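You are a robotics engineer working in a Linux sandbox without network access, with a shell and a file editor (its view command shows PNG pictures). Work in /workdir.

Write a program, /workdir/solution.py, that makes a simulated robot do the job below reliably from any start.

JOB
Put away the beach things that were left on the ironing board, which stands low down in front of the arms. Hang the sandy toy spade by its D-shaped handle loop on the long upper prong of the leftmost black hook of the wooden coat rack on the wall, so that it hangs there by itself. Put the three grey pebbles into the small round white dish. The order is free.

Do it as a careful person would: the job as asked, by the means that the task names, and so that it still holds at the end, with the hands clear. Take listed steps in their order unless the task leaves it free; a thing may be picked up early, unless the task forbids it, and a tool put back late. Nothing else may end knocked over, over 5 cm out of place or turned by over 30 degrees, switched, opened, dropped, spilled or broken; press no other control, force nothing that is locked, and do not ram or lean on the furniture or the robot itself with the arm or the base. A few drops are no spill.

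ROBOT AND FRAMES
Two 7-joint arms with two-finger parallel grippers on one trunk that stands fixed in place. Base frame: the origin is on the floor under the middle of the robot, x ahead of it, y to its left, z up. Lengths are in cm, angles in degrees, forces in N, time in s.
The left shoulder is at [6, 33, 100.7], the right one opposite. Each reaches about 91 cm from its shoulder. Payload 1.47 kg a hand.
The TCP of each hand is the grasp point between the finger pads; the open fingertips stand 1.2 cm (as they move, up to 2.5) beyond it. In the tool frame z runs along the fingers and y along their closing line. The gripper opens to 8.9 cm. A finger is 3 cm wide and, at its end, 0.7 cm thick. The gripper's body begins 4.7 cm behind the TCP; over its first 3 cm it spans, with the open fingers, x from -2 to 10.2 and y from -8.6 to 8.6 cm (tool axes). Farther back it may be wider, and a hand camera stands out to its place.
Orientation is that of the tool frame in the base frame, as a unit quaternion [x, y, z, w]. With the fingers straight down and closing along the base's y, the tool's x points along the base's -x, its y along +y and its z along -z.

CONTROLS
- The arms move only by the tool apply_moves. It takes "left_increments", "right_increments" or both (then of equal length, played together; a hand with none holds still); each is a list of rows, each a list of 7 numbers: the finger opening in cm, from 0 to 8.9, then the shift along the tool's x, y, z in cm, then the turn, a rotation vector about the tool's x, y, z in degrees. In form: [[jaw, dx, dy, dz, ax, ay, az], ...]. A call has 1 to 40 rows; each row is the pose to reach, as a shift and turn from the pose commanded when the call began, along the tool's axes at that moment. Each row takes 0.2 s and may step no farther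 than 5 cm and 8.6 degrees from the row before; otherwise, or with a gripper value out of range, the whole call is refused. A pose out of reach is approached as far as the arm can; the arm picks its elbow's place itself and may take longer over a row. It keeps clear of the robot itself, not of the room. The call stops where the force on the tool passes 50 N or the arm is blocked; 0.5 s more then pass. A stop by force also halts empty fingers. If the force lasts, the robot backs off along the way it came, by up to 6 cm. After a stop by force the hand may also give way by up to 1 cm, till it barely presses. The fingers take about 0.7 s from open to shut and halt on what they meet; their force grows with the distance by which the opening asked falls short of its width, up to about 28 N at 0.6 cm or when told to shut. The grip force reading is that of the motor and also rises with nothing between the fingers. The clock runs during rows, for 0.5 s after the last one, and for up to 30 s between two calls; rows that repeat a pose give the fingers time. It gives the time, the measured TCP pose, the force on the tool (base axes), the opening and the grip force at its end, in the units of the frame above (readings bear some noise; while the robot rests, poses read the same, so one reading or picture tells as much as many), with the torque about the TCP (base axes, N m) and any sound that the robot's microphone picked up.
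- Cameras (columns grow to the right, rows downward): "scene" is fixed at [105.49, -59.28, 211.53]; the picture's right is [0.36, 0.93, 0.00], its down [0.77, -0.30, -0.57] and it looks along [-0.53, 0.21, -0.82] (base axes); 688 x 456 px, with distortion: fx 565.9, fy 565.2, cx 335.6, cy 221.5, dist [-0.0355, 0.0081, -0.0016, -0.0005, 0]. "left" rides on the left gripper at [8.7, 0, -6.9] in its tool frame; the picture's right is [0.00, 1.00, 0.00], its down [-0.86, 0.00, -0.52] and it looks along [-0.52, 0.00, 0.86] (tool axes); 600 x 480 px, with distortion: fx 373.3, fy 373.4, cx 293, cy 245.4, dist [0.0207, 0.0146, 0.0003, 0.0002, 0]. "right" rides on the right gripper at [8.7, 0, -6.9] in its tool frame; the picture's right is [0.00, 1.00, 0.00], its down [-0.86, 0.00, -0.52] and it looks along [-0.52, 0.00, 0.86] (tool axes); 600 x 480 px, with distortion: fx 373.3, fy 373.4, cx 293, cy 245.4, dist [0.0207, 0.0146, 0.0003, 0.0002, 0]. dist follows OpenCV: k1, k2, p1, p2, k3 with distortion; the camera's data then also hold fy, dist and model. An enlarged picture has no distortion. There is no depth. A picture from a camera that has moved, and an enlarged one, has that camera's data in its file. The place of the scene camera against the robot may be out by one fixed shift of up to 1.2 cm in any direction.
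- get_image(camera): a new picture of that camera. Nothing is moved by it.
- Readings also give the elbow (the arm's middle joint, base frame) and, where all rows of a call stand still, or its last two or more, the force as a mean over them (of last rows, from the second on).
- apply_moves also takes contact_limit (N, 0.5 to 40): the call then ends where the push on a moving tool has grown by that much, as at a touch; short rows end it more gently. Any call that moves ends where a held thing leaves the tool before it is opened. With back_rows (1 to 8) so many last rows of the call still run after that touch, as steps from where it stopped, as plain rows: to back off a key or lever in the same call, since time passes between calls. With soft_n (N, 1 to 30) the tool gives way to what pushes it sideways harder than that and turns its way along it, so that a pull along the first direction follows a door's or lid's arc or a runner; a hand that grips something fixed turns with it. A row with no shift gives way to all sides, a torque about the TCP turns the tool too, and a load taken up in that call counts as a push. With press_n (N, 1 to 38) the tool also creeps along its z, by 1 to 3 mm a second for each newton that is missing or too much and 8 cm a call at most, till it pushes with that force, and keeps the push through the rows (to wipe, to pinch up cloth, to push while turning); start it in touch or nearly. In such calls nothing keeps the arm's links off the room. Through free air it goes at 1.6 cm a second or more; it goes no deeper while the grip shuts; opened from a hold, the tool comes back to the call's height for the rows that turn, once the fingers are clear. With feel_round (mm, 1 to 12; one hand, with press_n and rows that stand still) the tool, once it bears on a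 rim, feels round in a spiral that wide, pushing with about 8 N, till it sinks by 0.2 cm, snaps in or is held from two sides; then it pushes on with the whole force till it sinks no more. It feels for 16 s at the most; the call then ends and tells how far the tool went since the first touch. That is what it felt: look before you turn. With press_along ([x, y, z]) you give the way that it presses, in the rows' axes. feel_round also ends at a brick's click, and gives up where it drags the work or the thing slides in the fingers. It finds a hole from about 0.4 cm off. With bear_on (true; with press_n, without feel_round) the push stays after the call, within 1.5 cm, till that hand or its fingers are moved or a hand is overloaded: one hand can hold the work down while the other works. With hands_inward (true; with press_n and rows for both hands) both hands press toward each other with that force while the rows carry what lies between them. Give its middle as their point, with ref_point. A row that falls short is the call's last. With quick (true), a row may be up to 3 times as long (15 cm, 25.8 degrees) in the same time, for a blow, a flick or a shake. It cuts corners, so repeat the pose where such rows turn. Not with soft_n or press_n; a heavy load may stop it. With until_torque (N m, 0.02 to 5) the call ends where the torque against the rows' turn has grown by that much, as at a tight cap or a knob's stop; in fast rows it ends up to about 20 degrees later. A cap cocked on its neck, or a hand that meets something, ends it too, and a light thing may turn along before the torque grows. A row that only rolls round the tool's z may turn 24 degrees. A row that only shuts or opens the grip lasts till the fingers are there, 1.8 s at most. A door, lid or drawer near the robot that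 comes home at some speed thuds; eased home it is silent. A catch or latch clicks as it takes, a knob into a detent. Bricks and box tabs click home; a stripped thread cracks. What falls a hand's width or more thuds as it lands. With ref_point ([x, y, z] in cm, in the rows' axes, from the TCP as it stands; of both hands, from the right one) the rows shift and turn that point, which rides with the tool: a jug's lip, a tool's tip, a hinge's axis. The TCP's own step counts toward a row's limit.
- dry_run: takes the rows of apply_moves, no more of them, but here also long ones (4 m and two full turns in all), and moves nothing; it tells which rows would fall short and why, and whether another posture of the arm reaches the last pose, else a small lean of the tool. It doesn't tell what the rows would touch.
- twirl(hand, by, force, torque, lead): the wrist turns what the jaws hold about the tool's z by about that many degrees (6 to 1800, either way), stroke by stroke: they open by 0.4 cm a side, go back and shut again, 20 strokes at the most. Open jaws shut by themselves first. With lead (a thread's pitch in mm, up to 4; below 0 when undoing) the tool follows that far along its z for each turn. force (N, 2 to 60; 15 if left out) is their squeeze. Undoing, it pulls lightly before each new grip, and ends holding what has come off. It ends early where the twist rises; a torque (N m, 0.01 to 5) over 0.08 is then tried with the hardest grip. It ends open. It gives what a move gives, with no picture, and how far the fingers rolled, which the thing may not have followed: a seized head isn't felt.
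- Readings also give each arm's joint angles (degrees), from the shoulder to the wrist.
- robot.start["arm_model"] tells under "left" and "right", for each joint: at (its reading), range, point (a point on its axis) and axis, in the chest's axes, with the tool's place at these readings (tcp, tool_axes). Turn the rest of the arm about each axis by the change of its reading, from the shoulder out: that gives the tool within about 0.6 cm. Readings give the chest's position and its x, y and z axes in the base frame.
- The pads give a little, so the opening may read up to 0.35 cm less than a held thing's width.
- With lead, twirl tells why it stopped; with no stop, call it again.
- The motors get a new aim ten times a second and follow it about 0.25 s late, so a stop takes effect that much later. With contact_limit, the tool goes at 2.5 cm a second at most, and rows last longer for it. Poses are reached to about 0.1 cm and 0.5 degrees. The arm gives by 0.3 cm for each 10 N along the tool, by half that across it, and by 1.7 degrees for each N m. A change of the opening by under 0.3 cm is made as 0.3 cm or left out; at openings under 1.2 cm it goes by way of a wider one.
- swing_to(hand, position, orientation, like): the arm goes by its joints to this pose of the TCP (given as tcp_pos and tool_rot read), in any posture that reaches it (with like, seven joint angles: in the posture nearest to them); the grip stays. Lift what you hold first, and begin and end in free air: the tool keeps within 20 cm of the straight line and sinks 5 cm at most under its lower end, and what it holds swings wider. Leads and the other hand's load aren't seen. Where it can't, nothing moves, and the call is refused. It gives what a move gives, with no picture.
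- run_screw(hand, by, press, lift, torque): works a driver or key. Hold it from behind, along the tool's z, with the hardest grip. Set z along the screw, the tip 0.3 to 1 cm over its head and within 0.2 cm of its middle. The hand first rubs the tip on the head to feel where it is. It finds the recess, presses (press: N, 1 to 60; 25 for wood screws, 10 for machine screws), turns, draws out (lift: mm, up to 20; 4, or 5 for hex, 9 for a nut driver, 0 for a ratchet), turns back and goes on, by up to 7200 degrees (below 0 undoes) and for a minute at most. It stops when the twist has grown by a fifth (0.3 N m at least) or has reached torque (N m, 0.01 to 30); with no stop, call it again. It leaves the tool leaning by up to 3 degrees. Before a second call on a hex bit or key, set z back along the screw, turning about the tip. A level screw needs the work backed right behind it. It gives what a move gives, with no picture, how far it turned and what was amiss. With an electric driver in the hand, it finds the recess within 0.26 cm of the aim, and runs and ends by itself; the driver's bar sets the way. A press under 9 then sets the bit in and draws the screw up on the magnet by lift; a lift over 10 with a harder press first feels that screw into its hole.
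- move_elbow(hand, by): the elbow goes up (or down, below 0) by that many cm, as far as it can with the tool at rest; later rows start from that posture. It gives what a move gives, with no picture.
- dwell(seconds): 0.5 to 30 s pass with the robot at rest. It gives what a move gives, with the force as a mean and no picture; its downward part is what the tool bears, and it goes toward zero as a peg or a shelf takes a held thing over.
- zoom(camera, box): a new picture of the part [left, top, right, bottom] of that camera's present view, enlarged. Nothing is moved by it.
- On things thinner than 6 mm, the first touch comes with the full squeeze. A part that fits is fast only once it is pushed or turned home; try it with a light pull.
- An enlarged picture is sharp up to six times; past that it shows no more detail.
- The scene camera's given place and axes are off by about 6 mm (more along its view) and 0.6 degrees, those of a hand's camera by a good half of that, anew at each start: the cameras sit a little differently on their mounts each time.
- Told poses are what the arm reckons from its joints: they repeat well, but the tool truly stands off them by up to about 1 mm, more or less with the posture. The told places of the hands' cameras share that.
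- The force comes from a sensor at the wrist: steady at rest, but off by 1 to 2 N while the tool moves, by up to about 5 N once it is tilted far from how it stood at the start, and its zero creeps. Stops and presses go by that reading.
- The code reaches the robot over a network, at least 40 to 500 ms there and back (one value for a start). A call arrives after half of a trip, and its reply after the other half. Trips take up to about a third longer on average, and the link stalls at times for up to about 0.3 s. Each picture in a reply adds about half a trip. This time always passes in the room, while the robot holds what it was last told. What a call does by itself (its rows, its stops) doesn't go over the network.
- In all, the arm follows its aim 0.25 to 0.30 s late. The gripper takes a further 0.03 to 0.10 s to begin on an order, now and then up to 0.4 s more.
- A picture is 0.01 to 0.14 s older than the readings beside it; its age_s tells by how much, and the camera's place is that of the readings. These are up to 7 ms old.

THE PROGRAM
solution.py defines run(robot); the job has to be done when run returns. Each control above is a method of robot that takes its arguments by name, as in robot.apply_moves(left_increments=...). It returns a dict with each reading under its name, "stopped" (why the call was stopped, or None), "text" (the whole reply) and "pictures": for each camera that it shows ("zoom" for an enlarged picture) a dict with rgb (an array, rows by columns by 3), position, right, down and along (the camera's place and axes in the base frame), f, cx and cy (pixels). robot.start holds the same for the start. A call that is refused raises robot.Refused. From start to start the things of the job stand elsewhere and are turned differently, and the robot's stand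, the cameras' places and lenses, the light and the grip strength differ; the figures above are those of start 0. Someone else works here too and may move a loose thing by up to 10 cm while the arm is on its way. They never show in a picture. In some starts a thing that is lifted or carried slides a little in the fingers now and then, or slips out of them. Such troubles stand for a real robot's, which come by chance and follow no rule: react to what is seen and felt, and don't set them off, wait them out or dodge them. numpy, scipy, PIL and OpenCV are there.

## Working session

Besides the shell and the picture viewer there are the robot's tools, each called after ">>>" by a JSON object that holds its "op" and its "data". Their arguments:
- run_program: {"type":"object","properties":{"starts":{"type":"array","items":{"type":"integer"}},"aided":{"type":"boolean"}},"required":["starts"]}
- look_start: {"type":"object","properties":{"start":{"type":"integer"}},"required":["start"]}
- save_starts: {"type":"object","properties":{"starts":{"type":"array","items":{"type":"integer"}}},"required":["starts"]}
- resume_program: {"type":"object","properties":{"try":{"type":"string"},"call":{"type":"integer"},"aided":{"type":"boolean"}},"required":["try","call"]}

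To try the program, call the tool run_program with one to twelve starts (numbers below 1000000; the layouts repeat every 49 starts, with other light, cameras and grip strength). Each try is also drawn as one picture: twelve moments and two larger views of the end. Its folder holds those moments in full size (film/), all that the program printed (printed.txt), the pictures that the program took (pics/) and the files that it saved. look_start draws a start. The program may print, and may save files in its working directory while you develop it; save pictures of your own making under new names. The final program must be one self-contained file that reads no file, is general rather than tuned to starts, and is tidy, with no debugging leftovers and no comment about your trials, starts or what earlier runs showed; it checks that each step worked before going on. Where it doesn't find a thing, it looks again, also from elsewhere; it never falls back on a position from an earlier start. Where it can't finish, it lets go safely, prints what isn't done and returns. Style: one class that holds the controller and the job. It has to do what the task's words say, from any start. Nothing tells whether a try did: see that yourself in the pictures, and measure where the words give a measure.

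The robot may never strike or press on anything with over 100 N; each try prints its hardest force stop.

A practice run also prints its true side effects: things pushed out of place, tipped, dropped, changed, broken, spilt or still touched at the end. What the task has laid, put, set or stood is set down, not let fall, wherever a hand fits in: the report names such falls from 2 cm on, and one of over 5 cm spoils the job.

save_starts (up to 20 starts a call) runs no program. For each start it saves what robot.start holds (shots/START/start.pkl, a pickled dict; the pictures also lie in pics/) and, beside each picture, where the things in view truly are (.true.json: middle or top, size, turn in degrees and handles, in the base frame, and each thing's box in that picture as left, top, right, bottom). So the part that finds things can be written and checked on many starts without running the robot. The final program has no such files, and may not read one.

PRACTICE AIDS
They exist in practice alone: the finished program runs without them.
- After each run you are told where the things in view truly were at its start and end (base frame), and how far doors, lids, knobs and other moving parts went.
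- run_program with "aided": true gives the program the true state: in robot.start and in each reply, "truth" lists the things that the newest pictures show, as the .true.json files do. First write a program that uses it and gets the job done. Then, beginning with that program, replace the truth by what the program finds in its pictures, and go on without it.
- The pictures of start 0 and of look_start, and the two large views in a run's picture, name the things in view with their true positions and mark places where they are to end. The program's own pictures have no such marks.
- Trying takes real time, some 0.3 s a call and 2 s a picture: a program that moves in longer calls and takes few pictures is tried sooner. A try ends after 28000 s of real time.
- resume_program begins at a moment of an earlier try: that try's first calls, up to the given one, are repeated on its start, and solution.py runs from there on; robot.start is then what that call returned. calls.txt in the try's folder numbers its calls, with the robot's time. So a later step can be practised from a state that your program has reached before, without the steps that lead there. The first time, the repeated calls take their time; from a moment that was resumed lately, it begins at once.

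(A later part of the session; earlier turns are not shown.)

```bash
cd /workdir && sed -n 1,560p tmp/core.py
```

```text
"""Hang the toy spade on the leftmost coat hook and put the three pebbles into the dish.

Lengths are in cm and angles in degrees, in the base frame unless noted. The tool's
attitude is given as a heading (the side on which its camera rides) and a tilt (0 with
the fingers straight down, 90 with the fingers level along the heading).
"""
from contextlib import suppress
from itertools import product
from types import SimpleNamespace

import cv2
import numpy as np
from scipy.spatial import ConvexHull
from scipy.spatial.transform import Rotation

HANDS = ("left", "right")
UP = np.array([0.0, 0.0, 1.0])

# The robot.
OPEN = 8.9
CAMERA = np.array([8.7, 0.0, -6.9])  # in the tool frame
WRIST_BACK, WRIST_ASIDE = 24.7, 7.6
FULL_SPAN, EASY_SPAN = 63.3, 57.0  # from the shoulder to the wrist
ELBOW_UP = [0, -27, 0, 97, 0, 110, 0]

# The things. Places on the spade are counted from the loop's bar toward the blade.
PEBBLES, PEBBLE_HEIGHT, PEBBLE_AREA = 3, 1.8, 9.5
DISH_HEIGHT, DISH_RIM, DISH_WALL, DISH_FOOT, DISH_FLOOR = 4.2, 4.0, 0.15, 3.7, 0.6
TUBE, LOOP_HALF, LOOP_SIDE, LOOP_END = 0.75, 2.92, 2.25, 4.65
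BLADE_START, BLADE_END, BLADE_HALF = 22.6, 33.7, 4.0
HOOK_HEIGHT, PRONG_SLOPE, PRONG_KNOB = 9.7, 49.5, 0.6

CARRY = 5.0  # how far above the board a pebble is carried
HEAP_TOP = (1.2, 2.0, 3.1)  # about how far above it each pebble in turn touches in the dish


def unit(vector):
    return vector / np.linalg.norm(vector, axis=-1, keepdims=True)


def level(heading):
    """The level unit vector(s) of the heading(s)."""
    angle = np.radians(heading)
    return np.stack([np.cos(angle), np.sin(angle), np.zeros_like(angle)], axis=-1)


def bearing(vector):
    return np.degrees(np.arctan2(vector[1], vector[0]))


def wrap(angle):
    return (angle + 180) % 360 - 180


def apart(first, second):
    """The level distance between points."""
    return np.linalg.norm((first - second)[..., :2], axis=-1)


def attitude(heading, tilt):
    return Rotation.from_euler("ZY", [heading, -tilt], degrees=True).as_matrix() * [1, -1, -1]


def fingertip(opening):
    """How far the fingertips stand beyond the TCP."""
    return np.sqrt(5.5 ** 2 - (opening / 2 - 0.9) ** 2) - 3.0


def stroke(start, end, radius, count):
    """Outline rows (point, direction, radius) for both edges of a straight tube."""
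    start, end = np.array(start, float), np.array(end, float)
    points, way = np.linspace(start, end, count), np.tile(unit(end - start), (count, 1))
    return np.vstack([np.c_[points, side * way, np.full(count, radius)] for side in (1, -1)])


def mirrored(outline):
    return np.vstack([outline, outline * [1, -1, 1, 1, -1, 1, 1]])


def climb(score, start, steps, count=5, rounds=5):
    """Maximise score(candidates, fineness) on ever finer grids; gives the best and its score."""
    best = np.array(start, float)
    grid = np.array(list(product(np.arange(count) - count // 2, repeat=len(best))))
    for fineness in 0.5 ** np.arange(rounds):
        candidates = best + grid * steps * fineness
        scores = score(candidates, fineness)
        best = candidates[np.argmax(scores)]
    return best, scores.max()


class BeachThings:
    """The controller and the job. A step that can't be done raises RuntimeError."""

    def __init__(self, robot):
        self.robot = robot
        self.state = dict(robot.start)
        chest = np.array(self.state["chest position"])
        self.shoulder = {hand: chest + self.state["arm_model"][hand]["point"][0] for hand in HANDS}
        self.inward = {"left": level(-90.0), "right": level(90.0)}
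        self.jaw = dict.fromkeys(HANDS, OPEN)
        self.mount = dict.fromkeys(HANDS, CAMERA)
        self.top = self.corners = self.sides = None  # the board
        self.spade = self.dish = self.hook = None
        self.pebbles = []  # those on the board
        self.load = None  # what a hand holds
        self.hung = False
        self.put_away = 0  # pebbles that were set into the dish
        self.misses = []  # place and heading of each grip that didn't lift a pebble
        self.heap = 0  # pebbles that the dish may hold, as they aren't on the board

    # ---------------------------------------------------------------- moving

    def call(self, control, **arguments):
        reply = getattr(self.robot, control)(**arguments)
        self.state.update(reply)
        return reply

    def pose(self, hand):
        tool = Rotation.from_quat(self.state[hand + "_tool_rot"]).as_matrix()
        return np.array(self.state[hand + "_tcp_pos"]), tool

    def width(self, hand):
        return self.state[hand + "_width"]

    def holds(self, hand):
        return self.jaw[hand] == 0 and self.width(hand) > 1.0

    def span(self, hand, point, tool):
        """How far the arm is stretched with the tool at this pose."""
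        x, y, z = (point - self.shoulder[hand]) @ tool
        return np.hypot(z - WRIST_BACK, np.hypot(x, y) - WRIST_ASIDE)

    def reaches(self, hand, point, tool):
        return self.span(hand, point, tool) <= FULL_SPAN

    def draw_in(self, hand, point, tool, span):
        """The point moved toward the shoulder, where need be, so that the arm has this span at most."""
        excess = max(0, self.span(hand, point, tool) - span)
        return point + excess * unit(self.shoulder[hand] + WRIST_BACK * tool[:, 2] - point)

    def lean_and_roll(self, hand, point, tool):
        """The tool's lean from straight down, and its heading within the wrist's range."""
        axis = np.cross(tool[:, 2], UP)
        sine = np.linalg.norm(axis)
        lean = axis / max(sine, 1e-9) * np.arctan2(sine, -tool[2, 2])
        outward = bearing(point - WRIST_BACK * tool[:, 2] - self.shoulder[hand])
        heading = bearing(Rotation.from_rotvec(-lean).apply(tool[:, 0]))
        return lean, outward + wrap(heading - outward)

    def path(self, hand, point, tool, pace):
        """Poses along the straight way to this one, drawn in where they would overstretch the arm."""
        start, start_tool = self.pose(hand)
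        lean0, roll0 = self.lean_and_roll(hand, start, start_tool)
        lean1, roll1 = self.lean_and_roll(hand, point, tool)
        spans = self.span(hand, start, start_tool), self.span(hand, point, tool)
        turn = np.hypot(np.degrees(np.linalg.norm(lean1 - lean0)), roll1 - roll0)
        count = int(np.ceil(max(1, np.linalg.norm(point - start) / pace, turn / 6)))
        poses = []
        for part in np.arange(1, count + 1) / count:
            turned = (Rotation.from_rotvec(lean0 + (lean1 - lean0) * part).as_matrix()
                      @ attitude(roll0 + (roll1 - roll0) * part, 0))
            span = max(EASY_SPAN, np.interp(part, (0, 1), spans))
            to = self.draw_in(hand, start + (point - start) * part, turned, span)
            to[2] = max(to[2], min(start[2], point[2]))
            poses.append((to, turned))
        return poses

    def move(self, hand, point=None, tool=None, jaw=None, pace=3.0, touch=None):
        """Take the TCP to a pose, pace cm a row, until a touch of so many N; True if it got there."""
        here, axes = self.pose(hand)
        path = self.path(hand, here if point is None else point, axes if tool is None else tool, pace)
        self.jaw[hand] = self.jaw[hand] if jaw is None else jaw
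        for first in range(0, len(path), 24):
            here, axes = self.pose(hand)
            stretch = path[first:first + 24]
            rows = [[self.jaw[hand], *(axes.T @ (to - here)),
                     *Rotation.from_matrix(axes.T @ turned).as_rotvec(degrees=True)]
                    for to, turned in stretch]
            guard = {"contact_limit": touch} if touch else {}
            reply = self.call("apply_moves", **{hand + "_increments": np.array(rows).tolist()}, **guard)
            if reply["stopped"] or np.linalg.norm(self.pose(hand)[0] - stretch[-1][0]) > 1.0:
                return False
        return True

    def rise(self, hand, height):
        """Lift the TCP straight up to this height, or as far as the arm reaches."""
        point, tool = self.pose(hand)
        lift = height - point[2]
        while lift > 0 and not self.reaches(hand, point + lift * UP, tool):
            lift -= 0.5
        if lift > 0.7:
            self.move(hand, point + lift * UP, pace=1.5)

    def home(self, hand):
        return self.shoulder[hand] + [28, 0, 23] + 3 * self.inward[hand]

    def swing_home(self, hand):
        """Go home by the joints, into the elbow-up posture from which all other moves start."""
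        self.call("swing_to", hand=hand, position=self.home(hand).tolist(), like=ELBOW_UP,
                  orientation=Rotation.from_matrix(attitude(0, 0)).as_quat().tolist())

    def park(self, hand):
        if np.linalg.norm(self.pose(hand)[0] - self.home(hand)) > 1:
            if self.top is not None:
                self.rise(hand, self.top + 10)
            there = self.move(hand, self.home(hand), attitude(0, 0), jaw=OPEN)
            if not there or abs(self.state[hand + "_joint angles"][2]) > 15:
                self.swing_home(hand)

    def go(self, hand, point, tool, jaw):
        """Take the empty hand through free air to a pose, if need be by way of its home."""
        if not self.move(hand, point, tool, jaw):
            self.park(hand)
            if not self.move(hand, point, tool, jaw):
                raise RuntimeError(f"the {hand} hand didn't get where it had to")

    def make_room(self, hand):
        self.park("left" if hand == "right" else "right")

    def look_from(self, hand, eye, heading, tilt):
        """A view from this place of the camera, or from the nearest that the arm reaches."""
        tool = attitude(heading, tilt)
        self.go(hand, self.draw_in(hand, eye - tool @ CAMERA, tool, FULL_SPAN - 0.5), tool, OPEN)
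        return self.look(hand)

    # ---------------------------------------------------------------- pictures

    def look(self, hand):
        """A picture from the hand's camera, with its geometry and the channels worked on."""
        picture = self.call("get_image", camera=hand)["pictures"][hand]
        tcp, tool = self.pose(hand)
        view = SimpleNamespace(
            hand=hand, tcp=tcp, tool=tool, eye=tcp + tool @ self.mount[hand],
            axes=np.array([picture["right"], picture["down"], picture["along"]]),
            focal=np.array([picture["f"], picture["fy"]]),
            centre=np.array([picture["cx"], picture["cy"]]), dist=np.array(picture["dist"]))
        logs = np.log(cv2.GaussianBlur(picture["rgb"].astype(np.float32), (0, 0), 0.9) + 4)
        view.light = logs.mean(axis=2)
        view.colour = np.dstack([view.light, 3 * (logs[..., 0] - logs[..., 2])])
        # Red against green tells the things from the blue cover; the blue term evens out shadows.
        view.warmth = cv2.GaussianBlur(logs @ np.float32([1, -1.25, 0.25]), (0, 0), 1.2)
        view.clear = ~self.shape(view, [tcp + part @ tool.T for part in self.hand_parts(hand)], 9)
        return view

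    def hand_parts(self, hand):
        """Corners of the boxes, in the tool frame, that hide the room from the hand's camera."""
        half, tip = self.width(hand) / 2, fingertip(self.width(hand))
        boxes = [((-1.6, 1.6), (half, half + 0.8), (tip, tip - 4.5)),
                 ((-0.8, 0.8), (half, half + 1.4), (tip - 0.8, tip - 4.5)),
                 ((-1.6, 2.0), (half - 0.3, half + 2.2), (tip - 3.6, -4.7))]
        parts = [np.array(list(product(*box))) * [1, side, 1] for box in boxes for side in (1, -1)]
        parts.append(np.array(list(product((-2, 2), (-8.6, 8.6), (-4.0, -4.7)))))
        if self.holds(hand):
            parts.append(self.load.inside + list(product((-2.2, 2.2), (-half, half), (-0.9, 0.9))))
        return parts

    @staticmethod
    def project(view, points):
        local = (points - view.eye) @ view.axes.T
        flat = local[..., :2] / np.maximum(local[..., 2:], 1e-3)
        radial = np.minimum((flat ** 2).sum(axis=-1, keepdims=True), 4)
        pixels = flat * (1 + view.dist[0] * radial + view.dist[1] * radial ** 2) * view.focal
        return np.clip(pixels + view.centre, -9000, 9000)

    @staticmethod
    def rays(view, pixels):
        bent = (pixels - view.centre) / view.focal
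        flat = bent
        for _ in range(3):
            radial = (flat ** 2).sum(axis=-1, keepdims=True)
            flat = bent / (1 + view.dist[0] * radial + view.dist[1] * radial ** 2)
        return unit(flat @ view.axes[:2] + view.axes[2])

    def on_level(self, view, pixels, height):
        """Where the pixels' rays meet the level plane at this height."""
        rays = self.rays(view, pixels)
        return view.eye + rays * (height - view.eye[2]) / np.minimum(rays[..., 2:], -1e-3)

    def sample(self, view, image, points):
        """The image's values where the points show; NaN outside the picture."""
        pixels = self.project(view, points).reshape(-1, points.shape[-2], 2).astype(np.float32)
        values = cv2.remap(image.astype(np.float32), pixels, None, cv2.INTER_LINEAR,
                           borderValue=(np.nan,) * 4)
        return values.reshape(points.shape[:-1] + image.shape[2:])

    def shape(self, view, solids, border):
        """The mask of convex solids, widened by a border of so many pixels."""
        mask = np.zeros(view.light.shape, np.uint8)
        for corners in solids:
            hull = cv2.convexHull(self.project(view, corners).round().astype(np.int32))
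            cv2.fillConvexPoly(mask, hull, 1)
        return cv2.dilate(mask, self.disc(border)) > 0

    @staticmethod
    def disc(radius):
        return cv2.getStructuringElement(cv2.MORPH_ELLIPSE, (2 * int(radius) + 1,) * 2)

    @staticmethod
    def blobs(mask):
        """The pixels (column, row) of each connected part of a mask, the largest first."""
        _, labels, stats, _ = cv2.connectedComponentsWithStats(mask.astype(np.uint8))
        order = [k for k in np.argsort(-stats[:, 4]) if k and stats[k, 4] >= 40]
        return [np.argwhere(labels == k)[:, ::-1] for k in order]

    def edges(self, view, outline, origins, frames, reach, image=None):
        """For each placing of the outline, the picture's contrast (0 to 1) across each point; NaN if hidden."""
        if image is None:
            image = np.where(view.clear[..., None], view.colour, np.nan)
        to_base = np.swapaxes(frames, -1, -2)
        points = origins[:, None] + outline[:, :3] @ to_base
        across = unit(np.cross(outline[:, 3:6] @ to_base, points - view.eye))
        inner, outer = (self.sample(view, image, points + across * (outline[:, 6:] + offset))
                        for offset in (-reach, reach))
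        step = np.linalg.norm(inner - outer, axis=-1)
        return step / (step + 0.25)

    def edge_score(self, *placings):
        """For each placing of an outline, how well edges in the picture follow it."""
        return np.nan_to_num(self.edges(*placings), nan=0.25).mean(axis=-1)

    def calibrate(self, view):
        """Find the camera's true place on its hand from the outline of the fingers."""
        half, tip = self.width(view.hand) / 2, fingertip(self.width(view.hand))
        outline = mirrored(np.vstack([
            stroke([-1.55, half, tip - 3.2], [-1.55, half, tip - 0.4], 0, 8),
            stroke([-1.2, half, tip], [1.2, half, tip], 0, 8),
            stroke([1.45, half + 0.1, tip - 0.1], [1.45, half + 0.6, tip - 0.1], 0, 6),
            stroke([1.55, half + 0.7, tip - 0.4], [1.55, half + 0.7, tip - 1.1], 0, 4)]))

        def score(mounts, fineness):
            return self.edge_score(view, outline, view.eye - mounts @ view.tool.T, view.tool,
                                   max(0.15 * fineness, 0.03), view.light[..., None])

        mount, quality = climb(score, CAMERA, 0.25, count=9)
        if quality > 0.5:
            self.mount[view.hand] = mount

    # ---------------------------------------------------------------- the board

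    def cover(self, view):
        """The mask of what may be the board's cover: cool in colour and without hard edges."""
        cool = view.warmth < np.percentile(view.warmth[view.clear], 25) + 0.07
        smooth = cv2.GaussianBlur(view.light, (0, 0), 1.2)
        even = cv2.morphologyEx(smooth, cv2.MORPH_GRADIENT, self.disc(2)) < 0.16
        return cv2.morphologyEx((cool & even & view.clear).astype(np.uint8), cv2.MORPH_OPEN, self.disc(5))

    def board_height(self, first, second):
        """The height at which two views of the cover agree best, and their correlation there."""
        patches = self.blobs(self.cover(first))
        if not patches:
            return 0, 0
        pixels = patches[0][None, ::10]
        grain = [np.where(view.clear, np.clip(view.light - cv2.GaussianBlur(view.light, (0, 0), 4),
                                              -0.05, 0.05), np.nan) for view in (first, second)]
        own = grain[0][pixels[..., 1], pixels[..., 0]]

        def agreement(height):
            other = self.sample(second, grain[1], self.on_level(first, pixels, height))
            both = np.isfinite(other)
            return np.corrcoef(own[both], other[both])[0, 1] if both.sum() > 1000 else 0

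        return max((agreement(height), height) for height in first.eye[2] - np.arange(25, 80, 0.2))[::-1]

    def outline_board(self, views):
        middle = np.mean([view.eye for view in views], axis=0)
        offsets = np.stack(np.meshgrid(np.arange(-60, 60, 0.4), np.arange(-90, 90, 0.4), [0]), axis=-1)
        grid = offsets[:, :, 0] + [middle[0], middle[1], self.top]
        seen = sum(self.sample(view, view.clear, grid) > 0.5 for view in views)
        covered = sum(self.sample(view, self.cover(view), grid) > 0.5 for view in views)
        patches = self.blobs(covered > 0.5 * seen)
        if not patches:
            raise RuntimeError("the ironing board's outline wasn't found")
        points = grid[patches[0][:, 1], patches[0][:, 0], :2].astype(np.float32)
        hull = ConvexHull(cv2.approxPolyDP(cv2.convexHull(points), 0.3, True)[:, 0])
        self.corners, self.sides = hull.points, hull.equations - [0, 0, 0.4]

    def inset(self, points):
        """How far inside the board's edge the points lie."""
        return -(points[..., :2] @ self.sides[:, :2].T + self.sides[:, 2]).max(axis=-1)

    def find_board(self):
        """Measure the board's height and outline from two views of each hand; gives the views."""
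        for ahead in (46, 34, 58):
            views, heights = [], []
            for hand in HANDS:
                eye = self.shoulder[hand] + [ahead, 0, 36] + 15 * self.inward[hand]
                views += [self.look_from(hand, eye + [shift, 0, 0], 0, 36) for shift in (10, 0)]
                self.calibrate(views[-1])
                for view in views[-2:]:
                    view.eye = view.tcp + view.tool @ self.mount[hand]
                heights.append(self.board_height(*views[-2:]))
            heights = [height for height, agreement in heights if agreement > 0.15]
            if heights and np.ptp(heights) < 2:
                self.top = np.mean(heights)
                self.outline_board(views)
                self.notice(*views)
                return views
        raise RuntimeError("the ironing board wasn't found")

    def free_spot(self, hand, near):
        """A place on the board, clear of its edge and of all things, close to the given one."""
        low, high = self.corners.min(axis=0), self.corners.max(axis=0)
        spots = np.array(list(product(np.arange(low[0], high[0], 2), np.arange(low[1], high[1], 2), [self.top])))
        room = self.inset(spots)
        for point, radius, _ in self.obstacles():
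            room = np.minimum(room, apart(spots, point) - radius)
        for spot in spots[np.argsort(0.1 * apart(spots, near) - np.minimum(room, 8.5))]:
            if self.reaches(hand, spot + 12 * UP, attitude(bearing(spot - self.shoulder[hand]), 0)):
                return spot
        raise RuntimeError("no free place on the board is within reach")

    def feel_board(self, hand):
        """Refine the board's height by a light touch on a bare place."""
        self.make_room(hand)
        for ahead in (45, 52, 38):
            spot = self.free_spot(hand, self.shoulder[hand] + [ahead, 0, 0] + 15 * self.inward[hand])
            height = fingertip(5.0)
            self.go(hand, spot + (height + 8) * UP, attitude(bearing(spot - self.shoulder[hand]), 0), 5.0)
            view = self.look(hand)
            self.calibrate(view)
            if not self.bare(view, spot, 4):
                self.notice(view)
                continue
            if self.move(hand, spot + (height + 1.5) * UP, pace=0.5, touch=4):
                touched = not self.move(hand, spot + (height - 2) * UP, pace=0.1, touch=3)
                felt = self.pose(hand)[0][2] - height
                self.rise(hand, spot[2] + height + 8)
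                if touched:
                    self.top = felt
                    return
            self.rise(hand, spot[2] + height + 8)
        raise RuntimeError("the board's top wasn't felt where it was seen")

    # ---------------------------------------------------------------- the things on the board

    def warm(self, view):
        """Masks of what differs from the cover, and of the part of the view that shows the board."""
        if not hasattr(view, "masks"):
            pixels = np.moveaxis(np.indices(view.light.shape)[::-1], 0, -1)
            board = (self.inset(self.on_level(view, pixels, self.top)) > 0) & view.clear
            cover = np.percentile(view.warmth[board], 40) if board.any() else np.inf
            view.masks = view.warmth > cover + 0.085, board
        return view.masks

    def ring(self, view, centres, radius):
        """For each centre, the share of a level circle round it that shows a thing; NaN if hidden."""
        image = np.where(view.clear, self.warm(view)[0], np.nan)
        values = self.sample(view, image, centres[:, None] + radius * level(np.arange(0, 360, 20.0)))
        shown = np.isfinite(values).sum(axis=1)
        return np.where(shown >= 9, np.nansum(values, axis=1) / np.maximum(shown, 1), np.nan)

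    def bare(self, view, point, radius):
        shares = [self.ring(view, point[None], part * radius)[0] for part in (0.3, 0.65, 1)]
        return bool(np.max(shares) < 0.2)

    def places(self, height, inset):
        """A grid of places at this height over the board, so far inside its edge."""
        low, high = self.corners.min(axis=0), self.corners.max(axis=0)
        axes = np.arange(low[0], high[0], 0.5), np.arange(low[1], high[1], 0.5), [self.top + height]
        points = np.stack(np.meshgrid(*axes), axis=-1).reshape(-1, 3)
        return points[self.inset(points) > inset]

    def find_dish(self, view):
        """The middle of the dish's foot, from the circle of its rim."""
        centres = self.places(DISH_HEIGHT, 2)
        if self.spade:  # the blade's end is round, too
            blade = self.spade.point - (BLADE_END - BLADE_HALF) * level(self.spade.heading)
            centres = centres[apart(centres, blade) > 5.5]
        centres = centres[self.ring(view, centres, DISH_RIM - 0.8) > 0.9]
        if not len(centres):
            return None
        round_ = np.arange(0, 360, 7.5)
        rim = np.c_[DISH_RIM * level(round_), -level(round_ + 90), np.full(len(round_), DISH_WALL)]
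        pixel = (view.eye[2] - self.top) / view.focal[0]

        def placings(places, fineness):
            middles = np.c_[places, np.full(len(places), self.top + DISH_HEIGHT)]
            return view, rim, middles, np.eye(3), max(0.3 * fineness, 1.5 * pixel)

        def score(places, fineness):
            return self.edge_score(*placings(places, fineness))

        starts = centres[np.argsort(-score(centres[:, :2], 1))[:4], :2]
        place, quality = max((climb(score, start, 0.2, rounds=3) for start in starts), key=lambda fit: fit[1])
        contrast = self.edges(*placings(place[None], 0.4))[0]
        shown = contrast[np.isfinite(contrast)]
        if len(shown) < 0.55 * len(contrast) or np.percentile(shown, 10) < 0.36:
            return None
        return SimpleNamespace(point=np.r_[place, self.top], quality=quality)

    @staticmethod
    def handle_outline():
        """The loop and the start of the shaft; x runs from the bar toward the blade."""
        return mirrored(np.vstack([
            stroke([0, 0.25, 0], [0, LOOP_HALF - 1, 0], TUBE, 5),
            stroke([1, LOOP_HALF, 0], [LOOP_SIDE - 0.4, LOOP_HALF, 0], TUBE, 4),
            stroke([LOOP_SIDE + 0.4, LOOP_HALF - 0.5, 0], [LOOP_END - 0.8, 1, 0], TUBE, 4),
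            stroke([LOOP_END + 0.8, 0, 0], [LOOP_END + 9, 0, 0], TUBE, 6)]))

    @staticmethod
    def spade_frames(headings, slopes):
        """Axes of the spade with its loop toward the heading, raised by the slope."""
        angles = np.stack(np.broadcast_arrays(np.add(headings, 180), slopes), axis=-1)
        return Rotation.from_euler("ZY", angles, degrees=True).as_matrix()

    def find_spade(self, view):
        """The middle of the bar and the heading of the loop, for a spade lying on the board."""
        holes = self.places(TUBE, 1)
        holes = holes[self.ring(view, holes, 0.5) < 0.5]
        share = self.ring(view, holes, 2.3) if len(holes) else holes[:, 0]
        holes = holes[np.argsort(-share)[:min(30, (share > 0.55).sum())]]
        if not len(holes):
            return None
        outline, pixel = self.handle_outline(), (view.eye[2] - self.top) / view.focal[0]

        def score(poses, fineness):
            bars = np.c_[poses[:, :2], np.full(len(poses), self.top + TUBE)] + 2 * level(poses[:, 2])
            return self.edge_score(view, outline, bars, self.spade_frames(poses[:, 2], 0),
                                   max(0.5 * fineness, 1.2 * pixel))

        poses = np.array([[*hole[:2], heading] for hole in holes for heading in range(-180, 180, 6)])
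        pose, quality = climb(score, poses[np.argmax(score(poses, 1))], [0.3, 0.3, 3], rounds=4)
        bar = np.r_[pose[:2], self.top + TUBE] + 2 * level(pose[2])
        return SimpleNamespace(point=bar, heading=pose[2], quality=quality) if quality > 0.5 else None

    def known_solids(self):
        """Convex solids that enclose the dish and the spade."""
        solids = []
        if self.dish:
            circle = level(np.arange(0, 360, 15.0))
            solids.append(self.dish.point + np.vstack([DISH_FOOT * circle,
                                                       (DISH_RIM + DISH_WALL) * circle + DISH_HEIGHT * UP]))
        if self.spade:
            frame, wide = self.spade_frames(self.spade.heading, 0), LOOP_HALF + TUBE
            plans = [[(-TUBE, wide), (LOOP_SIDE + 0.5, wide), (LOOP_END + TUBE, TUBE)],
                     [(LOOP_END, TUBE), (BLADE_START, TUBE)],
                     [(BLADE_START, BLADE_HALF), (BLADE_END - 3, BLADE_HALF), (BLADE_END, 0.5)]]
            solids += [self.spade.point + np.array([[x, side * y, z] for x, y in plan for side in (1, -1)
                                                    for z in (-0.4, 0.4)]) @ frame.T for plan in plans]
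        return solids

    def find_pebbles(self, view):
        """The pebbles that show on the board, each with its middle and its outline."""
        warm, board = self.warm(view)
        per_cm = view.focal[0] / (view.eye[2] - self.top)
        mask = warm & board & ~self.shape(view, self.known_solids(), 0.45 * per_cm)
        mask = cv2.morphologyEx(mask.astype(np.uint8), cv2.MORPH_OPEN, self.disc(0.6 * per_cm))
        inside = cv2.erode(view.clear.astype(np.uint8), self.disc(2), borderValue=0)
        found = []
        for pixels in self.blobs(mask):
            if not inside[pixels[:, 1], pixels[:, 0]].all():
                continue
            points = self.on_level(view, pixels, self.top + PEBBLE_HEIGHT / 2)[:, :2].astype(np.float32)
            count = max(1, int(cv2.contourArea(cv2.convexHull(points)) / PEBBLE_AREA + 0.2))
            if count > PEBBLES:
                continue
            labels = cv2.kmeans(points, count, None, (cv2.TERM_CRITERIA_MAX_ITER, 20, 0), 3,
                                cv2.KMEANS_PP_CENTERS)[1].ravel()
            for label in range(count):
                hull = cv2.convexHull(points[labels == label])
```

```bash
cd /workdir && sed -n 560,1074p tmp/core.py
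```

```text
                hull = cv2.convexHull(points[labels == label])
                middle, size, _ = cv2.minAreaRect(hull)
                if cv2.contourArea(hull) > 0.4 * PEBBLE_AREA and min(size) > 1.8 and max(size) < 6.2:
                    found.append(SimpleNamespace(point=np.r_[middle, self.top + PEBBLE_HEIGHT / 2],
                                                 outline=hull[:, 0], area=cv2.contourArea(hull)))
        return found

    def notice(self, *views):
        """Bring what is known of the things on the board up to date with these views."""
        def best(finder):
            return max(filter(None, map(finder, views)), key=lambda thing: thing.quality, default=None)

        if not self.hung:
            self.spade = best(self.find_spade) or self.spade
        self.dish = best(self.find_dish) or self.dish
        for view in views:
            self.pebbles = [pebble for pebble in self.pebbles if not self.bare(view, pebble.point, 1)]
            for pebble in self.find_pebbles(view):
                same = [known for known in self.pebbles if apart(known.point, pebble.point) < 2.5]
                if not same:
                    self.pebbles.append(pebble)
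                elif pebble.area > 0.8 * min(same[0].area, PEBBLE_AREA):
                    vars(same[0]).update(vars(pebble))

    def survey(self, enough):
        """Look the board over anew, from one place after another until enough() holds."""
        self.spade = self.dish = None
        near = self.corners[:, 0].min()
        middle = (self.corners[:, 1].min() + self.corners[:, 1].max()) / 2
        views = []
        for ahead, aside, tilt in ((10, 20, 36), (24, 32, 30), (18, 14, 24)):
            for hand in HANDS:
                self.rise(hand, self.top + 10)
                if self.pose(hand)[0][2] < self.top + 25:
                    self.park(hand)
            for hand in HANDS:
                eye = np.array([near + ahead, np.clip(middle, -5, 5), self.top + 48]) - aside * self.inward[hand]
                views.append(self.look_from(hand, eye, 0, tilt))
            self.pebbles = []
            self.notice(*views)
            if enough():
                return True
        return False

    def obstacles(self, but=None):
        """Upright cylinders (middle, radius, height) that enclose the things on the board."""
        found = [(pebble.point, 2.2, PEBBLE_HEIGHT) for pebble in self.pebbles if pebble is not but]
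        if self.dish:
            found.append((self.dish.point, DISH_RIM + DISH_WALL, DISH_HEIGHT))
        if self.spade and self.spade is not but:
            for along in np.arange(2, BLADE_END - 2, 2):
                radius = TUBE + 0.4 if LOOP_END < along < BLADE_START else BLADE_HALF + 0.3
                found.append((self.spade.point - along * level(self.spade.heading), radius, 2 * TUBE))
        return found

    @staticmethod
    def hand_points(opening):
        """Points on the outside of the fingers and the body's underside, in the tool frame."""
        half, tip = opening / 2, fingertip(opening)
        points = np.array([*product((-1.55, 0, 1.55), (half, half + 0.7), tip - np.arange(0, 4, 0.65)),
                           *product((-0.75, 0.75), [half + 1.3], tip - np.arange(0.8, 4, 0.6)),
                           *product((-1.55, 1.55), [half + 2.2], [tip - 4.3]),
                           *product([-2], (0, 4.3, 8.6), [-4.7]), *product([-6], (0, 2), [-8])])
        return np.vstack([points, points * [1, -1, 1]])

    def clearance(self, point, tool, opening, but):
        """The gap that the hand, lowered to this pose, keeps from the other things."""
        points = point + self.hand_points(opening) @ tool.T
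        gaps = [apart(points[points[:, 2] < self.top + height + 0.3], middle).min() - radius
                for middle, radius, height in self.obstacles(but)]
        return min(gaps, default=np.inf)

    def grasp_height(self, tilt, width):
        """The TCP's height at which the fingers, shut to this width, just clear the board."""
        angle = np.radians(tilt)
        return self.top + (fingertip(width) - 0.35) * np.cos(angle) + 1.2 * np.sin(angle) + 0.55

    def grasp(self, hand, grip, least, most):
        """Lower the hand, shut it and lift; True if it then holds something of such a width."""
        self.move(hand, np.r_[grip.point[:2], self.pose(hand)[0][2]], grip.tool, jaw=grip.opening)
        self.move(hand, grip.point, grip.tool, pace=0.5, touch=4)
        if np.linalg.norm(self.pose(hand)[0] - grip.point) < 0.45:
            self.move(hand, jaw=0)
            if least < self.width(hand) < most:
                self.load = grip
                self.rise(hand, grip.point[2] + CARRY)
                if self.holds(hand):
                    return True
        self.release(hand, grip.opening)
        return False

    def release(self, hand, opening):
        self.move(hand, jaw=opening)
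        self.load = None
        self.rise(hand, max(self.pose(hand)[0][2], self.top + 9.5))

    # ---------------------------------------------------------------- the spade

    def hook_tips(self, view):
        """For each upright black shape on wood: the ray to its tip, and the angle that it spans."""
        ground = cv2.morphologyEx(view.light, cv2.MORPH_CLOSE, np.ones((1, 61), np.uint8))
        dark = (ground - view.light > 0.5) & view.clear
        dark = cv2.morphologyEx(dark.astype(np.uint8), cv2.MORPH_CLOSE, self.disc(2))
        tips = []
        for pixels in self.blobs(dark):
            low, high = pixels.min(axis=0), pixels.max(axis=0)
            tall = high[1] - low[1]
            if tall > max(25, 0.7 * (high[0] - low[0])) and low[1] > 2:
                knob = pixels[pixels[:, 1] <= low[1] + tall * 2 * PRONG_KNOB / HOOK_HEIGHT]
                tips.append((self.rays(view, knob.mean(axis=0)), tall / view.focal[1]))
        return tips

    def locate_hooks(self, first, second):
        """The knobs on the upper prongs of the hooks that show in both views."""
        knobs = []
        for (ray1, span1), (ray2, span2) in product(self.hook_tips(first), self.hook_tips(second)):
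            far1, far2 = np.linalg.lstsq(np.c_[ray1, -ray2], second.eye - first.eye, rcond=None)[0]
            one, other = first.eye + far1 * ray1, second.eye + far2 * ray2
            sizes = np.array([span1 * far1 * ray1 @ first.axes[2], span2 * far2 * ray2 @ second.axes[2]])
            if np.linalg.norm(one - other) < 0.6 and np.all(abs(sizes / HOOK_HEIGHT - 1) < 0.25):
                knobs.append((one + other) / 2)
        return np.array(knobs).reshape(-1, 3)

    def view_hooks(self, hand, eye, heading, aside, toe_in):
        views = [self.look_from(hand, eye + side * (aside * level(heading + 90.0) - 2.5 * UP),
                                heading - side * toe_in, 110) for side in (-1, 1)]
        return self.locate_hooks(*views), views[-1]

    def find_hook(self):
        """Find the row of hooks on the wall, and the knob of the leftmost one from close by."""
        ways = (("right", -90), ("right", -45), ("left", 90), ("left", 45), ("right", 0))
        for height, (hand, heading) in product((59, 45), ways):
            self.make_room(hand)
            eye = self.shoulder[hand] + [26, 0, height] + 13 * self.inward[hand]
            for _ in range(3):
                knobs, view = self.view_hooks(hand, eye, heading, 8, 0)
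                row = max((knobs[abs(knobs[:, 2] - knob[2]) < 0.8] for knob in knobs), key=len, default=[])
                if len(row) < 2:
                    break
                row = row[np.argsort(-row @ level(heading + 90.0))]
                spacing = (row[0] - row[-1]) / (len(row) - 1)
                # It is the leftmost only if the place of a further one showed in the pictures.
                if np.isnan(self.sample(view, view.light, row[:1] + 1.15 * spacing)).any():
                    eye = eye + 8 * unit(spacing)
                    continue
                facing = bearing(spacing) - 90
                knobs, _ = self.view_hooks(hand, row[0] - 27 * level(facing) - 2 * UP, facing, 7, 12)
                for knob in knobs[np.linalg.norm(knobs - row[0], axis=1) < 3]:
                    self.hook = SimpleNamespace(hand=hand, knob=knob, facing=facing)
                    self.back_off(hand, 6)
                    return
                eye = eye - 3 * UP
            self.park(hand)
        raise RuntimeError("the coat rack's leftmost hook wasn't found")

    def back_off(self, hand, distance):
        """Take the empty hand away from the wall, and down as far as its reach then asks."""
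        point, tool = self.pose(hand)
        point = point - distance * level(self.hook.facing)
        while self.span(hand, point, tool) > EASY_SPAN + 2 and point[2] > self.hook.knob[2] - 25:
            point = point - UP
        self.move(hand, point)

    def plan_spade_grip(self, hand):
        """A grip on the shaft from which the hand's camera sees the whole loop."""
        heading = self.spade.heading
        for tilt, along, opening in product((30, 20, 38), (10, 10.8, 9.3), (4.8, 3.2)):
            tool = attitude(heading, tilt)
            point = np.r_[(self.spade.point - along * level(heading))[:2], self.grasp_height(tilt, 2 * TUBE)]
            if (abs(wrap(heading - bearing(point - self.shoulder[hand]))) < 165
                    and self.reaches(hand, point + 10 * UP, tool)
                    and self.clearance(point, tool, opening, self.spade) > 0.4):
                pinch = self.spade.point - (along + 0.3) * level(heading)
                return SimpleNamespace(point=point, tool=tool, opening=opening, inside=tool.T @ (pinch - point),
                                       fit=np.array([along + 0.3, 0, tilt]))
        raise RuntimeError("the spade's shaft can't be gripped where it lies")

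    def pick_spade(self, hand):
        self.make_room(hand)
        for _ in range(3):
            grip, expected = self.plan_spade_grip(hand), self.spade
            self.go(hand, grip.point + 10 * UP, grip.tool, grip.opening)
            self.notice(self.look(hand))
            if self.spade is expected:
                return False
            if apart(self.spade.point, expected.point) < 2 and abs(wrap(self.spade.heading - expected.heading)) < 10:
                return self.grasp(hand, self.plan_spade_grip(hand), 1.0, 2.3)
        return False

    def held_spade(self, fits):
        """Bar and axes of the spade in the tool frame, for rows of (length, yaw, pitch) in the grip."""
        frames = self.spade_frames(fits[..., 1], fits[..., 2])
        return self.load.inside - fits[..., :1] * frames[..., 0], frames

    def check_grip(self, hand):
        """Measure anew how the spade sits in the fingers; gives the view, or None if it doesn't show."""
        view, outline = self.look(hand), self.handle_outline()

        def score(fits, fineness):
            bars, frames = self.held_spade(fits)
            return self.edge_score(view, outline, view.tcp + bars @ view.tool.T, view.tool @ frames,
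                                   max(0.2 * fineness, 0.05))

        fit, quality = climb(score, self.load.fit, [0.3, 1.2, 3], count=9, rounds=4)
        if not self.holds(hand) or quality < 0.36:
            return None
        self.load.fit = fit
        return view

    def bring_bar(self, hand, offset, lean, **how):
        """Take the loop's bar to this offset from the knob, the spade leaning so far toward the wall."""
        tool = attitude(self.hook.facing, 90 - lean + self.load.fit[2])
        return self.move(hand, self.hook.knob + offset - tool @ self.held_spade(self.load.fit)[0], tool, **how)

    def prong_in_front(self, view, bar, frame):
        """Whether a black prong passes in front of the loop's bar."""
        light = self.sample(view, view.light, bar + np.linspace(-2.6, 2.6, 53)[:, None] * frame[:, 1])
        return bool(np.percentile(light, 70) - np.sort(light[6:-6])[3] > 0.6)

    def thread_loop(self, hand):
        """Pass the loop over the prong and lower it on; if that fails, back away and give False."""
        out, slope = -level(self.hook.facing), np.radians(PRONG_SLOPE)
        along = np.cos(slope) * out + np.sin(slope) * UP
        above = np.cos(slope) * UP - np.sin(slope) * out
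        front, mouth = 12 * out, 1.9 * above + 3 * along
        if not (self.bring_bar(hand, front, 30) and self.check_grip(hand)):
            return False
        if self.bring_bar(hand, mouth, 30, pace=0.5, touch=5) and self.check_grip(hand):
            self.bring_bar(hand, mouth, 30, pace=0.5, touch=5)
            self.bring_bar(hand, 1.9 * above - 2 * along, 30, pace=0.3, touch=3)
            view = self.check_grip(hand)
            bar, frame = self.held_spade(self.load.fit)
            if view and self.prong_in_front(view, view.tcp + view.tool @ bar, view.tool @ frame):
                self.bring_bar(hand, 1.7 * above - 2.4 * along, 22, pace=0.3, touch=3)
                self.bring_bar(hand, 0.7 * above - 2.4 * along, 22, pace=0.1, touch=2)
                return self.holds(hand)
            self.bring_bar(hand, mouth, 30, pace=0.5)
        self.bring_bar(hand, front, 30, pace=1.5)
        return False

    def spade_hangs(self, view):
        """Whether the view shows the spade's loop on the prong."""
        outline, out = self.handle_outline(), -level(self.hook.facing)
        basis = np.array([out, np.cross(UP, out), UP])

        def placed(poses):
            frames = self.spade_frames(self.hook.facing, 90 - poses[..., 3])
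            return self.hook.knob + poses[..., :3] @ basis, frames

        def score(poses, fineness):
            return self.edge_score(view, outline, *placed(poses), max(0.4 * fineness, 0.09))

        pose, quality = climb(score, [-2.9, 0, -1.9, 18], [0.5, 0.4, 0.4, 6], count=7, rounds=4)
        return quality > 0.45 and self.prong_in_front(view, *placed(pose))

    def leave_spade(self, hand):
        """Let go of the hung spade, draw back and see that it stays."""
        self.move(hand, jaw=2.4)
        self.move(hand, jaw=7.0)
        self.load = None
        self.move(hand, self.pose(hand)[0] - 15 * level(self.hook.facing) + 3 * UP, pace=1.5)
        self.hung = self.spade_hangs(self.look(hand))
        self.back_off(hand, 10)
        self.hung = self.hung or self.spade_hangs(self.look(hand))

    def hang_spade(self):
        for attempt in range(5):
            if not self.hook:
                self.find_hook()
            if (attempt or not self.spade) and not self.survey(lambda: self.spade):
                raise RuntimeError("the spade wasn't found on the board")
            hand = self.hook.hand
            if not self.pick_spade(hand):
                continue
            if self.thread_loop(hand):
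                self.leave_spade(hand)
            elif self.holds(hand):
                self.put_back(hand)
                self.hook = None
            self.park(hand)
            if self.hung:
                self.spade = None
                return
        raise RuntimeError("the spade couldn't be hung")

    def put_back(self, hand):
        """Set what the hand holds down again where it was taken from."""
        grip = self.load
        self.move(hand, grip.point + CARRY * UP, grip.tool)
        self.move(hand, grip.point - 0.5 * UP, grip.tool, pace=0.2, touch=3)
        self.release(hand, grip.opening)

    # ---------------------------------------------------------------- the pebbles

    def least_tilt(self, hand, point, heading, most):
        """The least tilt with which the hand works at this place and a little above it."""
        for tilt in range(0, most + 1, 3):
            if self.reaches(hand, np.r_[point[:2], self.top + 9], attitude(heading, tilt)):
                return tilt
        return None

    def dish_tilt(self, hand):
        """The least tilt with which the hand reaches into the dish, or None."""
        heading = bearing(self.dish.point - self.shoulder[hand])
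        return self.least_tilt(hand, self.dish.point + level(heading), heading, 39)

    def missed(self, pebble):
        """The headings of the grips that have failed at this pebble's place."""
        return [heading for place, heading in self.misses if apart(place, pebble.point) < 2]

    def loose_pebbles(self):
        """The pebbles on the board, without marks that no grip could lift."""
        return [pebble for pebble in self.pebbles if len(self.missed(pebble)) < 4]

    def plan_pebble_grip(self, pebble, hands=HANDS):
        """The best grip: across the narrow side, upright, clear, by a hand that serves the dish."""
        plans, missed = [], self.missed(pebble)
        for hand in hands:
            outward, at_dish = bearing(pebble.point - self.shoulder[hand]), self.dish_tilt(hand)
            for heading in outward + np.arange(-100, 101, 5):
                least = self.least_tilt(hand, pebble.point, heading, 51)
                if least is None:
                    continue
                tilt = max(least, min(at_dish or 0, 30) - 12)
                tool, ahead, aside = attitude(heading, tilt), level(heading), level(heading + 90)
                across, along = pebble.outline @ aside[:2], pebble.outline @ ahead[:2]
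                middle = (aside * (across.max() + across.min()) + ahead * (along.max() + along.min())) / 2
                width = np.ptp(across)
                if not self.reaches(hand, middle + (self.top + 8) * UP, tool):
                    continue
                # As far as the tilted pads allow, the pebble juts out toward its wall of the dish.
                leads = (0.4, 0.15) if self.wall_side() > 0 else (-0.65, -0.05)
                lead = np.interp(tilt, (0, 20, 30, 45), (*leads, 0.2, 0.45))
                point = middle - lead * ahead + self.grasp_height(tilt, width) * UP
                gap, opening = max((min(self.clearance(point, tool, width + spare, pebble), 0.6), width + spare)
                                   for spare in (2.5, 1.4))
                detour = 4 if at_dish is None or tilt > at_dish + 25 else (at_dish / 22) ** 2
                cost = (4 * width + (tilt / 22) ** 2 + ((heading - outward) / 150) ** 2 + detour
                        + 15 * (0.6 - gap) + sum(3 + 2 * (abs(wrap(heading - old)) < 15) for old in missed))
                inside = tool.T @ (middle + pebble.point[2] * UP - point)
                plans.append(SimpleNamespace(cost=cost, hand=hand, heading=heading, tilt=tilt, point=point,
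                                             tool=tool, opening=opening, inside=inside, length=np.ptp(along)))
        return min(plans, key=lambda plan: plan.cost, default=None)

    def pick_pebble(self, pebble, grip):
        """Take a close look at the pebble, follow it if it has moved, and lift it."""
        hand = grip.hand
        self.make_room(hand)
        self.go(hand, grip.point + 6.5 * UP, grip.tool, grip.opening)
        self.notice(self.look(hand))
        if not any(known is pebble for known in self.pebbles):
            return False
        grip = self.plan_pebble_grip(pebble, [hand])
        self.pebbles = [known for known in self.pebbles if known is not pebble]
        return grip is not None and self.grasp(hand, grip, 1.5, 5.2)

    def carry(self, hand, point, tool, height=CARRY, **how):
        """Take the held pebble over this place, its underside so high above the board."""
        middle = np.r_[point[:2], self.top + height + PEBBLE_HEIGHT / 2]
        return self.move(hand, middle - tool @ self.load.inside, tool, **how)

    def underside(self, hand):
        tcp, tool = self.pose(hand)
        return (tcp + tool @ self.load.inside)[2] - PEBBLE_HEIGHT / 2 - self.top

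    def set_aside(self, hand):
        """Set the held pebble on a bare place that both hands reach well."""
        between = np.mean([self.shoulder[side] for side in HANDS], axis=0) + [42, 0, 0]
        for _ in range(3):
            spot = self.free_spot(hand, between)
            heading = bearing(spot - self.shoulder[hand])
            tool = attitude(heading, self.load.tilt)
            if not self.carry(hand, spot - 4 * level(heading), tool):
                break
            view = self.look(hand)
            self.notice(view)
            if self.bare(view, spot + level(heading), 3):
                self.carry(hand, spot, tool)
                self.carry(hand, spot, tool, -0.6, pace=0.2, touch=2.5)
                return self.release(hand, self.load.opening)
        if self.holds(hand):
            self.put_back(hand)

    def wall_side(self):
        """The pebbles go in turn to the dish's far wall (1) and near wall (-1): that keeps the heap low."""
        return -1 if self.heap == 1 else 1

    def dish_attitude(self, hand):
        """The heading and tilt with which the held pebble goes into the dish, or None."""
        if self.dish_tilt(hand) is None or self.width(hand) > 3.9:
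            return None
        axis = bearing(self.dish.point - np.mean([self.shoulder[side] for side in HANDS], axis=0))
        plans = []
        for heading in axis + np.arange(-60, 61, 5):
            least = self.least_tilt(hand, self.dish.point + level(heading), heading, 39)
            if least is not None:
                tilt = max(least, self.load.tilt - 15)
                over_edge = max(0, 2 - self.inset(self.dish.point - 5 * level(heading)))
                plans.append((((heading - axis) / 30) ** 2 + (tilt / 15) ** 2 + 2 * over_edge, heading, tilt))
        return min(plans)[1:] if plans else None

    def place_in_dish(self, hand, heading, tilt, side):
        """The place nearest to the far or near wall where pebble and fingers go down past the rim."""
        tool, way = attitude(heading, tilt), side * level(heading)
        points = (self.hand_points(self.width(hand)) - self.load.inside) @ tool.T
        points = points[points[:, 2] + PEBBLE_HEIGHT / 2 + HEAP_TOP[self.heap] < DISH_HEIGHT]
        points = np.vstack([points, way * (self.load.length / 2 + 0.1)])
        offsets = np.arange(1.6, -0.8, -0.1)[:, None] * way
        spread = apart(points, -offsets[:, None]).max(axis=1)
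        return self.dish.point + offsets[np.argmin(np.maximum(spread, DISH_RIM - DISH_WALL - 0.3))]

    def sight_dish(self, hand):
        """Carry the pebble up to the dish and measure where that stands; gives the dish_attitude.

        If the dish doesn't show there, it is looked for from higher up.
        """
        found = True
        for _ in range(5):
            plan, expected, close = self.dish_attitude(hand), self.dish, found
            if plan is None:
                return None
            heading, tilt = plan
            short_of_dish = expected.point - (4 + 0.04 * tilt) * level(heading)
            tool, height = (attitude(heading, tilt), CARRY) if close else (attitude(heading, 33), CARRY + 9)
            if not self.carry(hand, short_of_dish, tool, height):
                return None
            self.notice(self.look(hand))
            found = self.dish is not expected
            if close and found and apart(self.dish.point, expected.point) < 2:
                return self.dish_attitude(hand)
            if not (close or found):
                return None
        return None

    def set_in_dish(self, hand):
        """Lower the held pebble into the dish till it touches, and let go; True if that was done.

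        Where it touches too high, the other wall is tried, and then the lower of the two.
        """
        felt = {self.wall_side(): -np.inf, -self.wall_side(): -np.inf}
        for slack in (0.55, 0.8, 1.3):
            side, plan = min(felt, key=felt.get), self.sight_dish(hand)
            if plan is None:
                return False
            place, tool = self.place_in_dish(hand, *plan, side), attitude(*plan)
            if not self.carry(hand, place, tool, pace=1.5):
                return False
            self.carry(hand, place, tool, -0.1, pace=0.15, touch=2.5)
            felt[side] = self.underside(hand) if self.underside(hand) > DISH_FLOOR / 2 else np.inf
            if not self.holds(hand) or felt[side] < HEAP_TOP[self.heap] + slack:
                self.release(hand, max(self.width(hand), 3.0) + 0.6)
                return True
            self.carry(hand, place, tool, pace=1.0)
        return False

    def gather_pebbles(self):
        self.misses = []
        for _ in range(5 * PEBBLES):
            self.survey(lambda: self.dish and len(self.loose_pebbles()) + self.put_away >= PEBBLES)
            if not self.dish:
                raise RuntimeError("the dish wasn't found")
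            pebbles = self.loose_pebbles()
            self.heap = max(0, PEBBLES - len(pebbles))
            if not pebbles:
                if self.put_away >= PEBBLES:
                    return
                break
            choices = [(pebble, grip) for pebble in pebbles if (grip := self.plan_pebble_grip(pebble))]
            if not choices or all(self.dish_tilt(hand) is None for hand in HANDS):
                raise RuntimeError("the dish or a pebble is out of reach")
            pebble, grip = min(choices, key=lambda choice: choice[1].cost)
            if not self.pick_pebble(pebble, grip):
                self.misses.append((pebble.point, grip.heading))
                continue
            if self.set_in_dish(grip.hand):
                self.put_away += 1
            elif self.holds(grip.hand):
                self.set_aside(grip.hand)
        raise RuntimeError(f"only {min(self.put_away, self.heap)} of the {PEBBLES} are known to be in the dish")

    # ---------------------------------------------------------------- the job

    def prepare(self):
        for hand in HANDS:
            self.swing_home(hand)
        views = self.find_board()
        self.feel_board("right")
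        self.outline_board(views)

    def attempt(self, step):
        """Run a step; if it fails, set down what is held and give the reason."""
        try:
            step()
            return None
        except (RuntimeError, self.robot.Refused) as trouble:
            for hand in filter(self.holds, HANDS):
                with suppress(self.robot.Refused):
                    self.put_back(hand)
            return str(trouble)

    def run(self):
        troubles = {"Nothing is done": self.attempt(self.prepare)}
        if not any(troubles.values()):
            steps = {"The spade isn't hung": self.hang_spade, "Not all pebbles are put away": self.gather_pebbles}
            troubles = {name: self.attempt(step) for name, step in steps.items()}
            # One kind of thing may have been in the way of the other.
            troubles = {name: self.attempt(steps[name]) for name in steps if troubles[name]}
        for hand in HANDS:
            self.attempt(lambda: self.park(hand))
        lines = [f"{name}: {trouble}." for name, trouble in troubles.items() if trouble]
        print("\n".join(lines) or "The spade hangs on the leftmost hook and the pebbles are in the dish.")


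def run(robot):
    BeachThings(robot).run()
```

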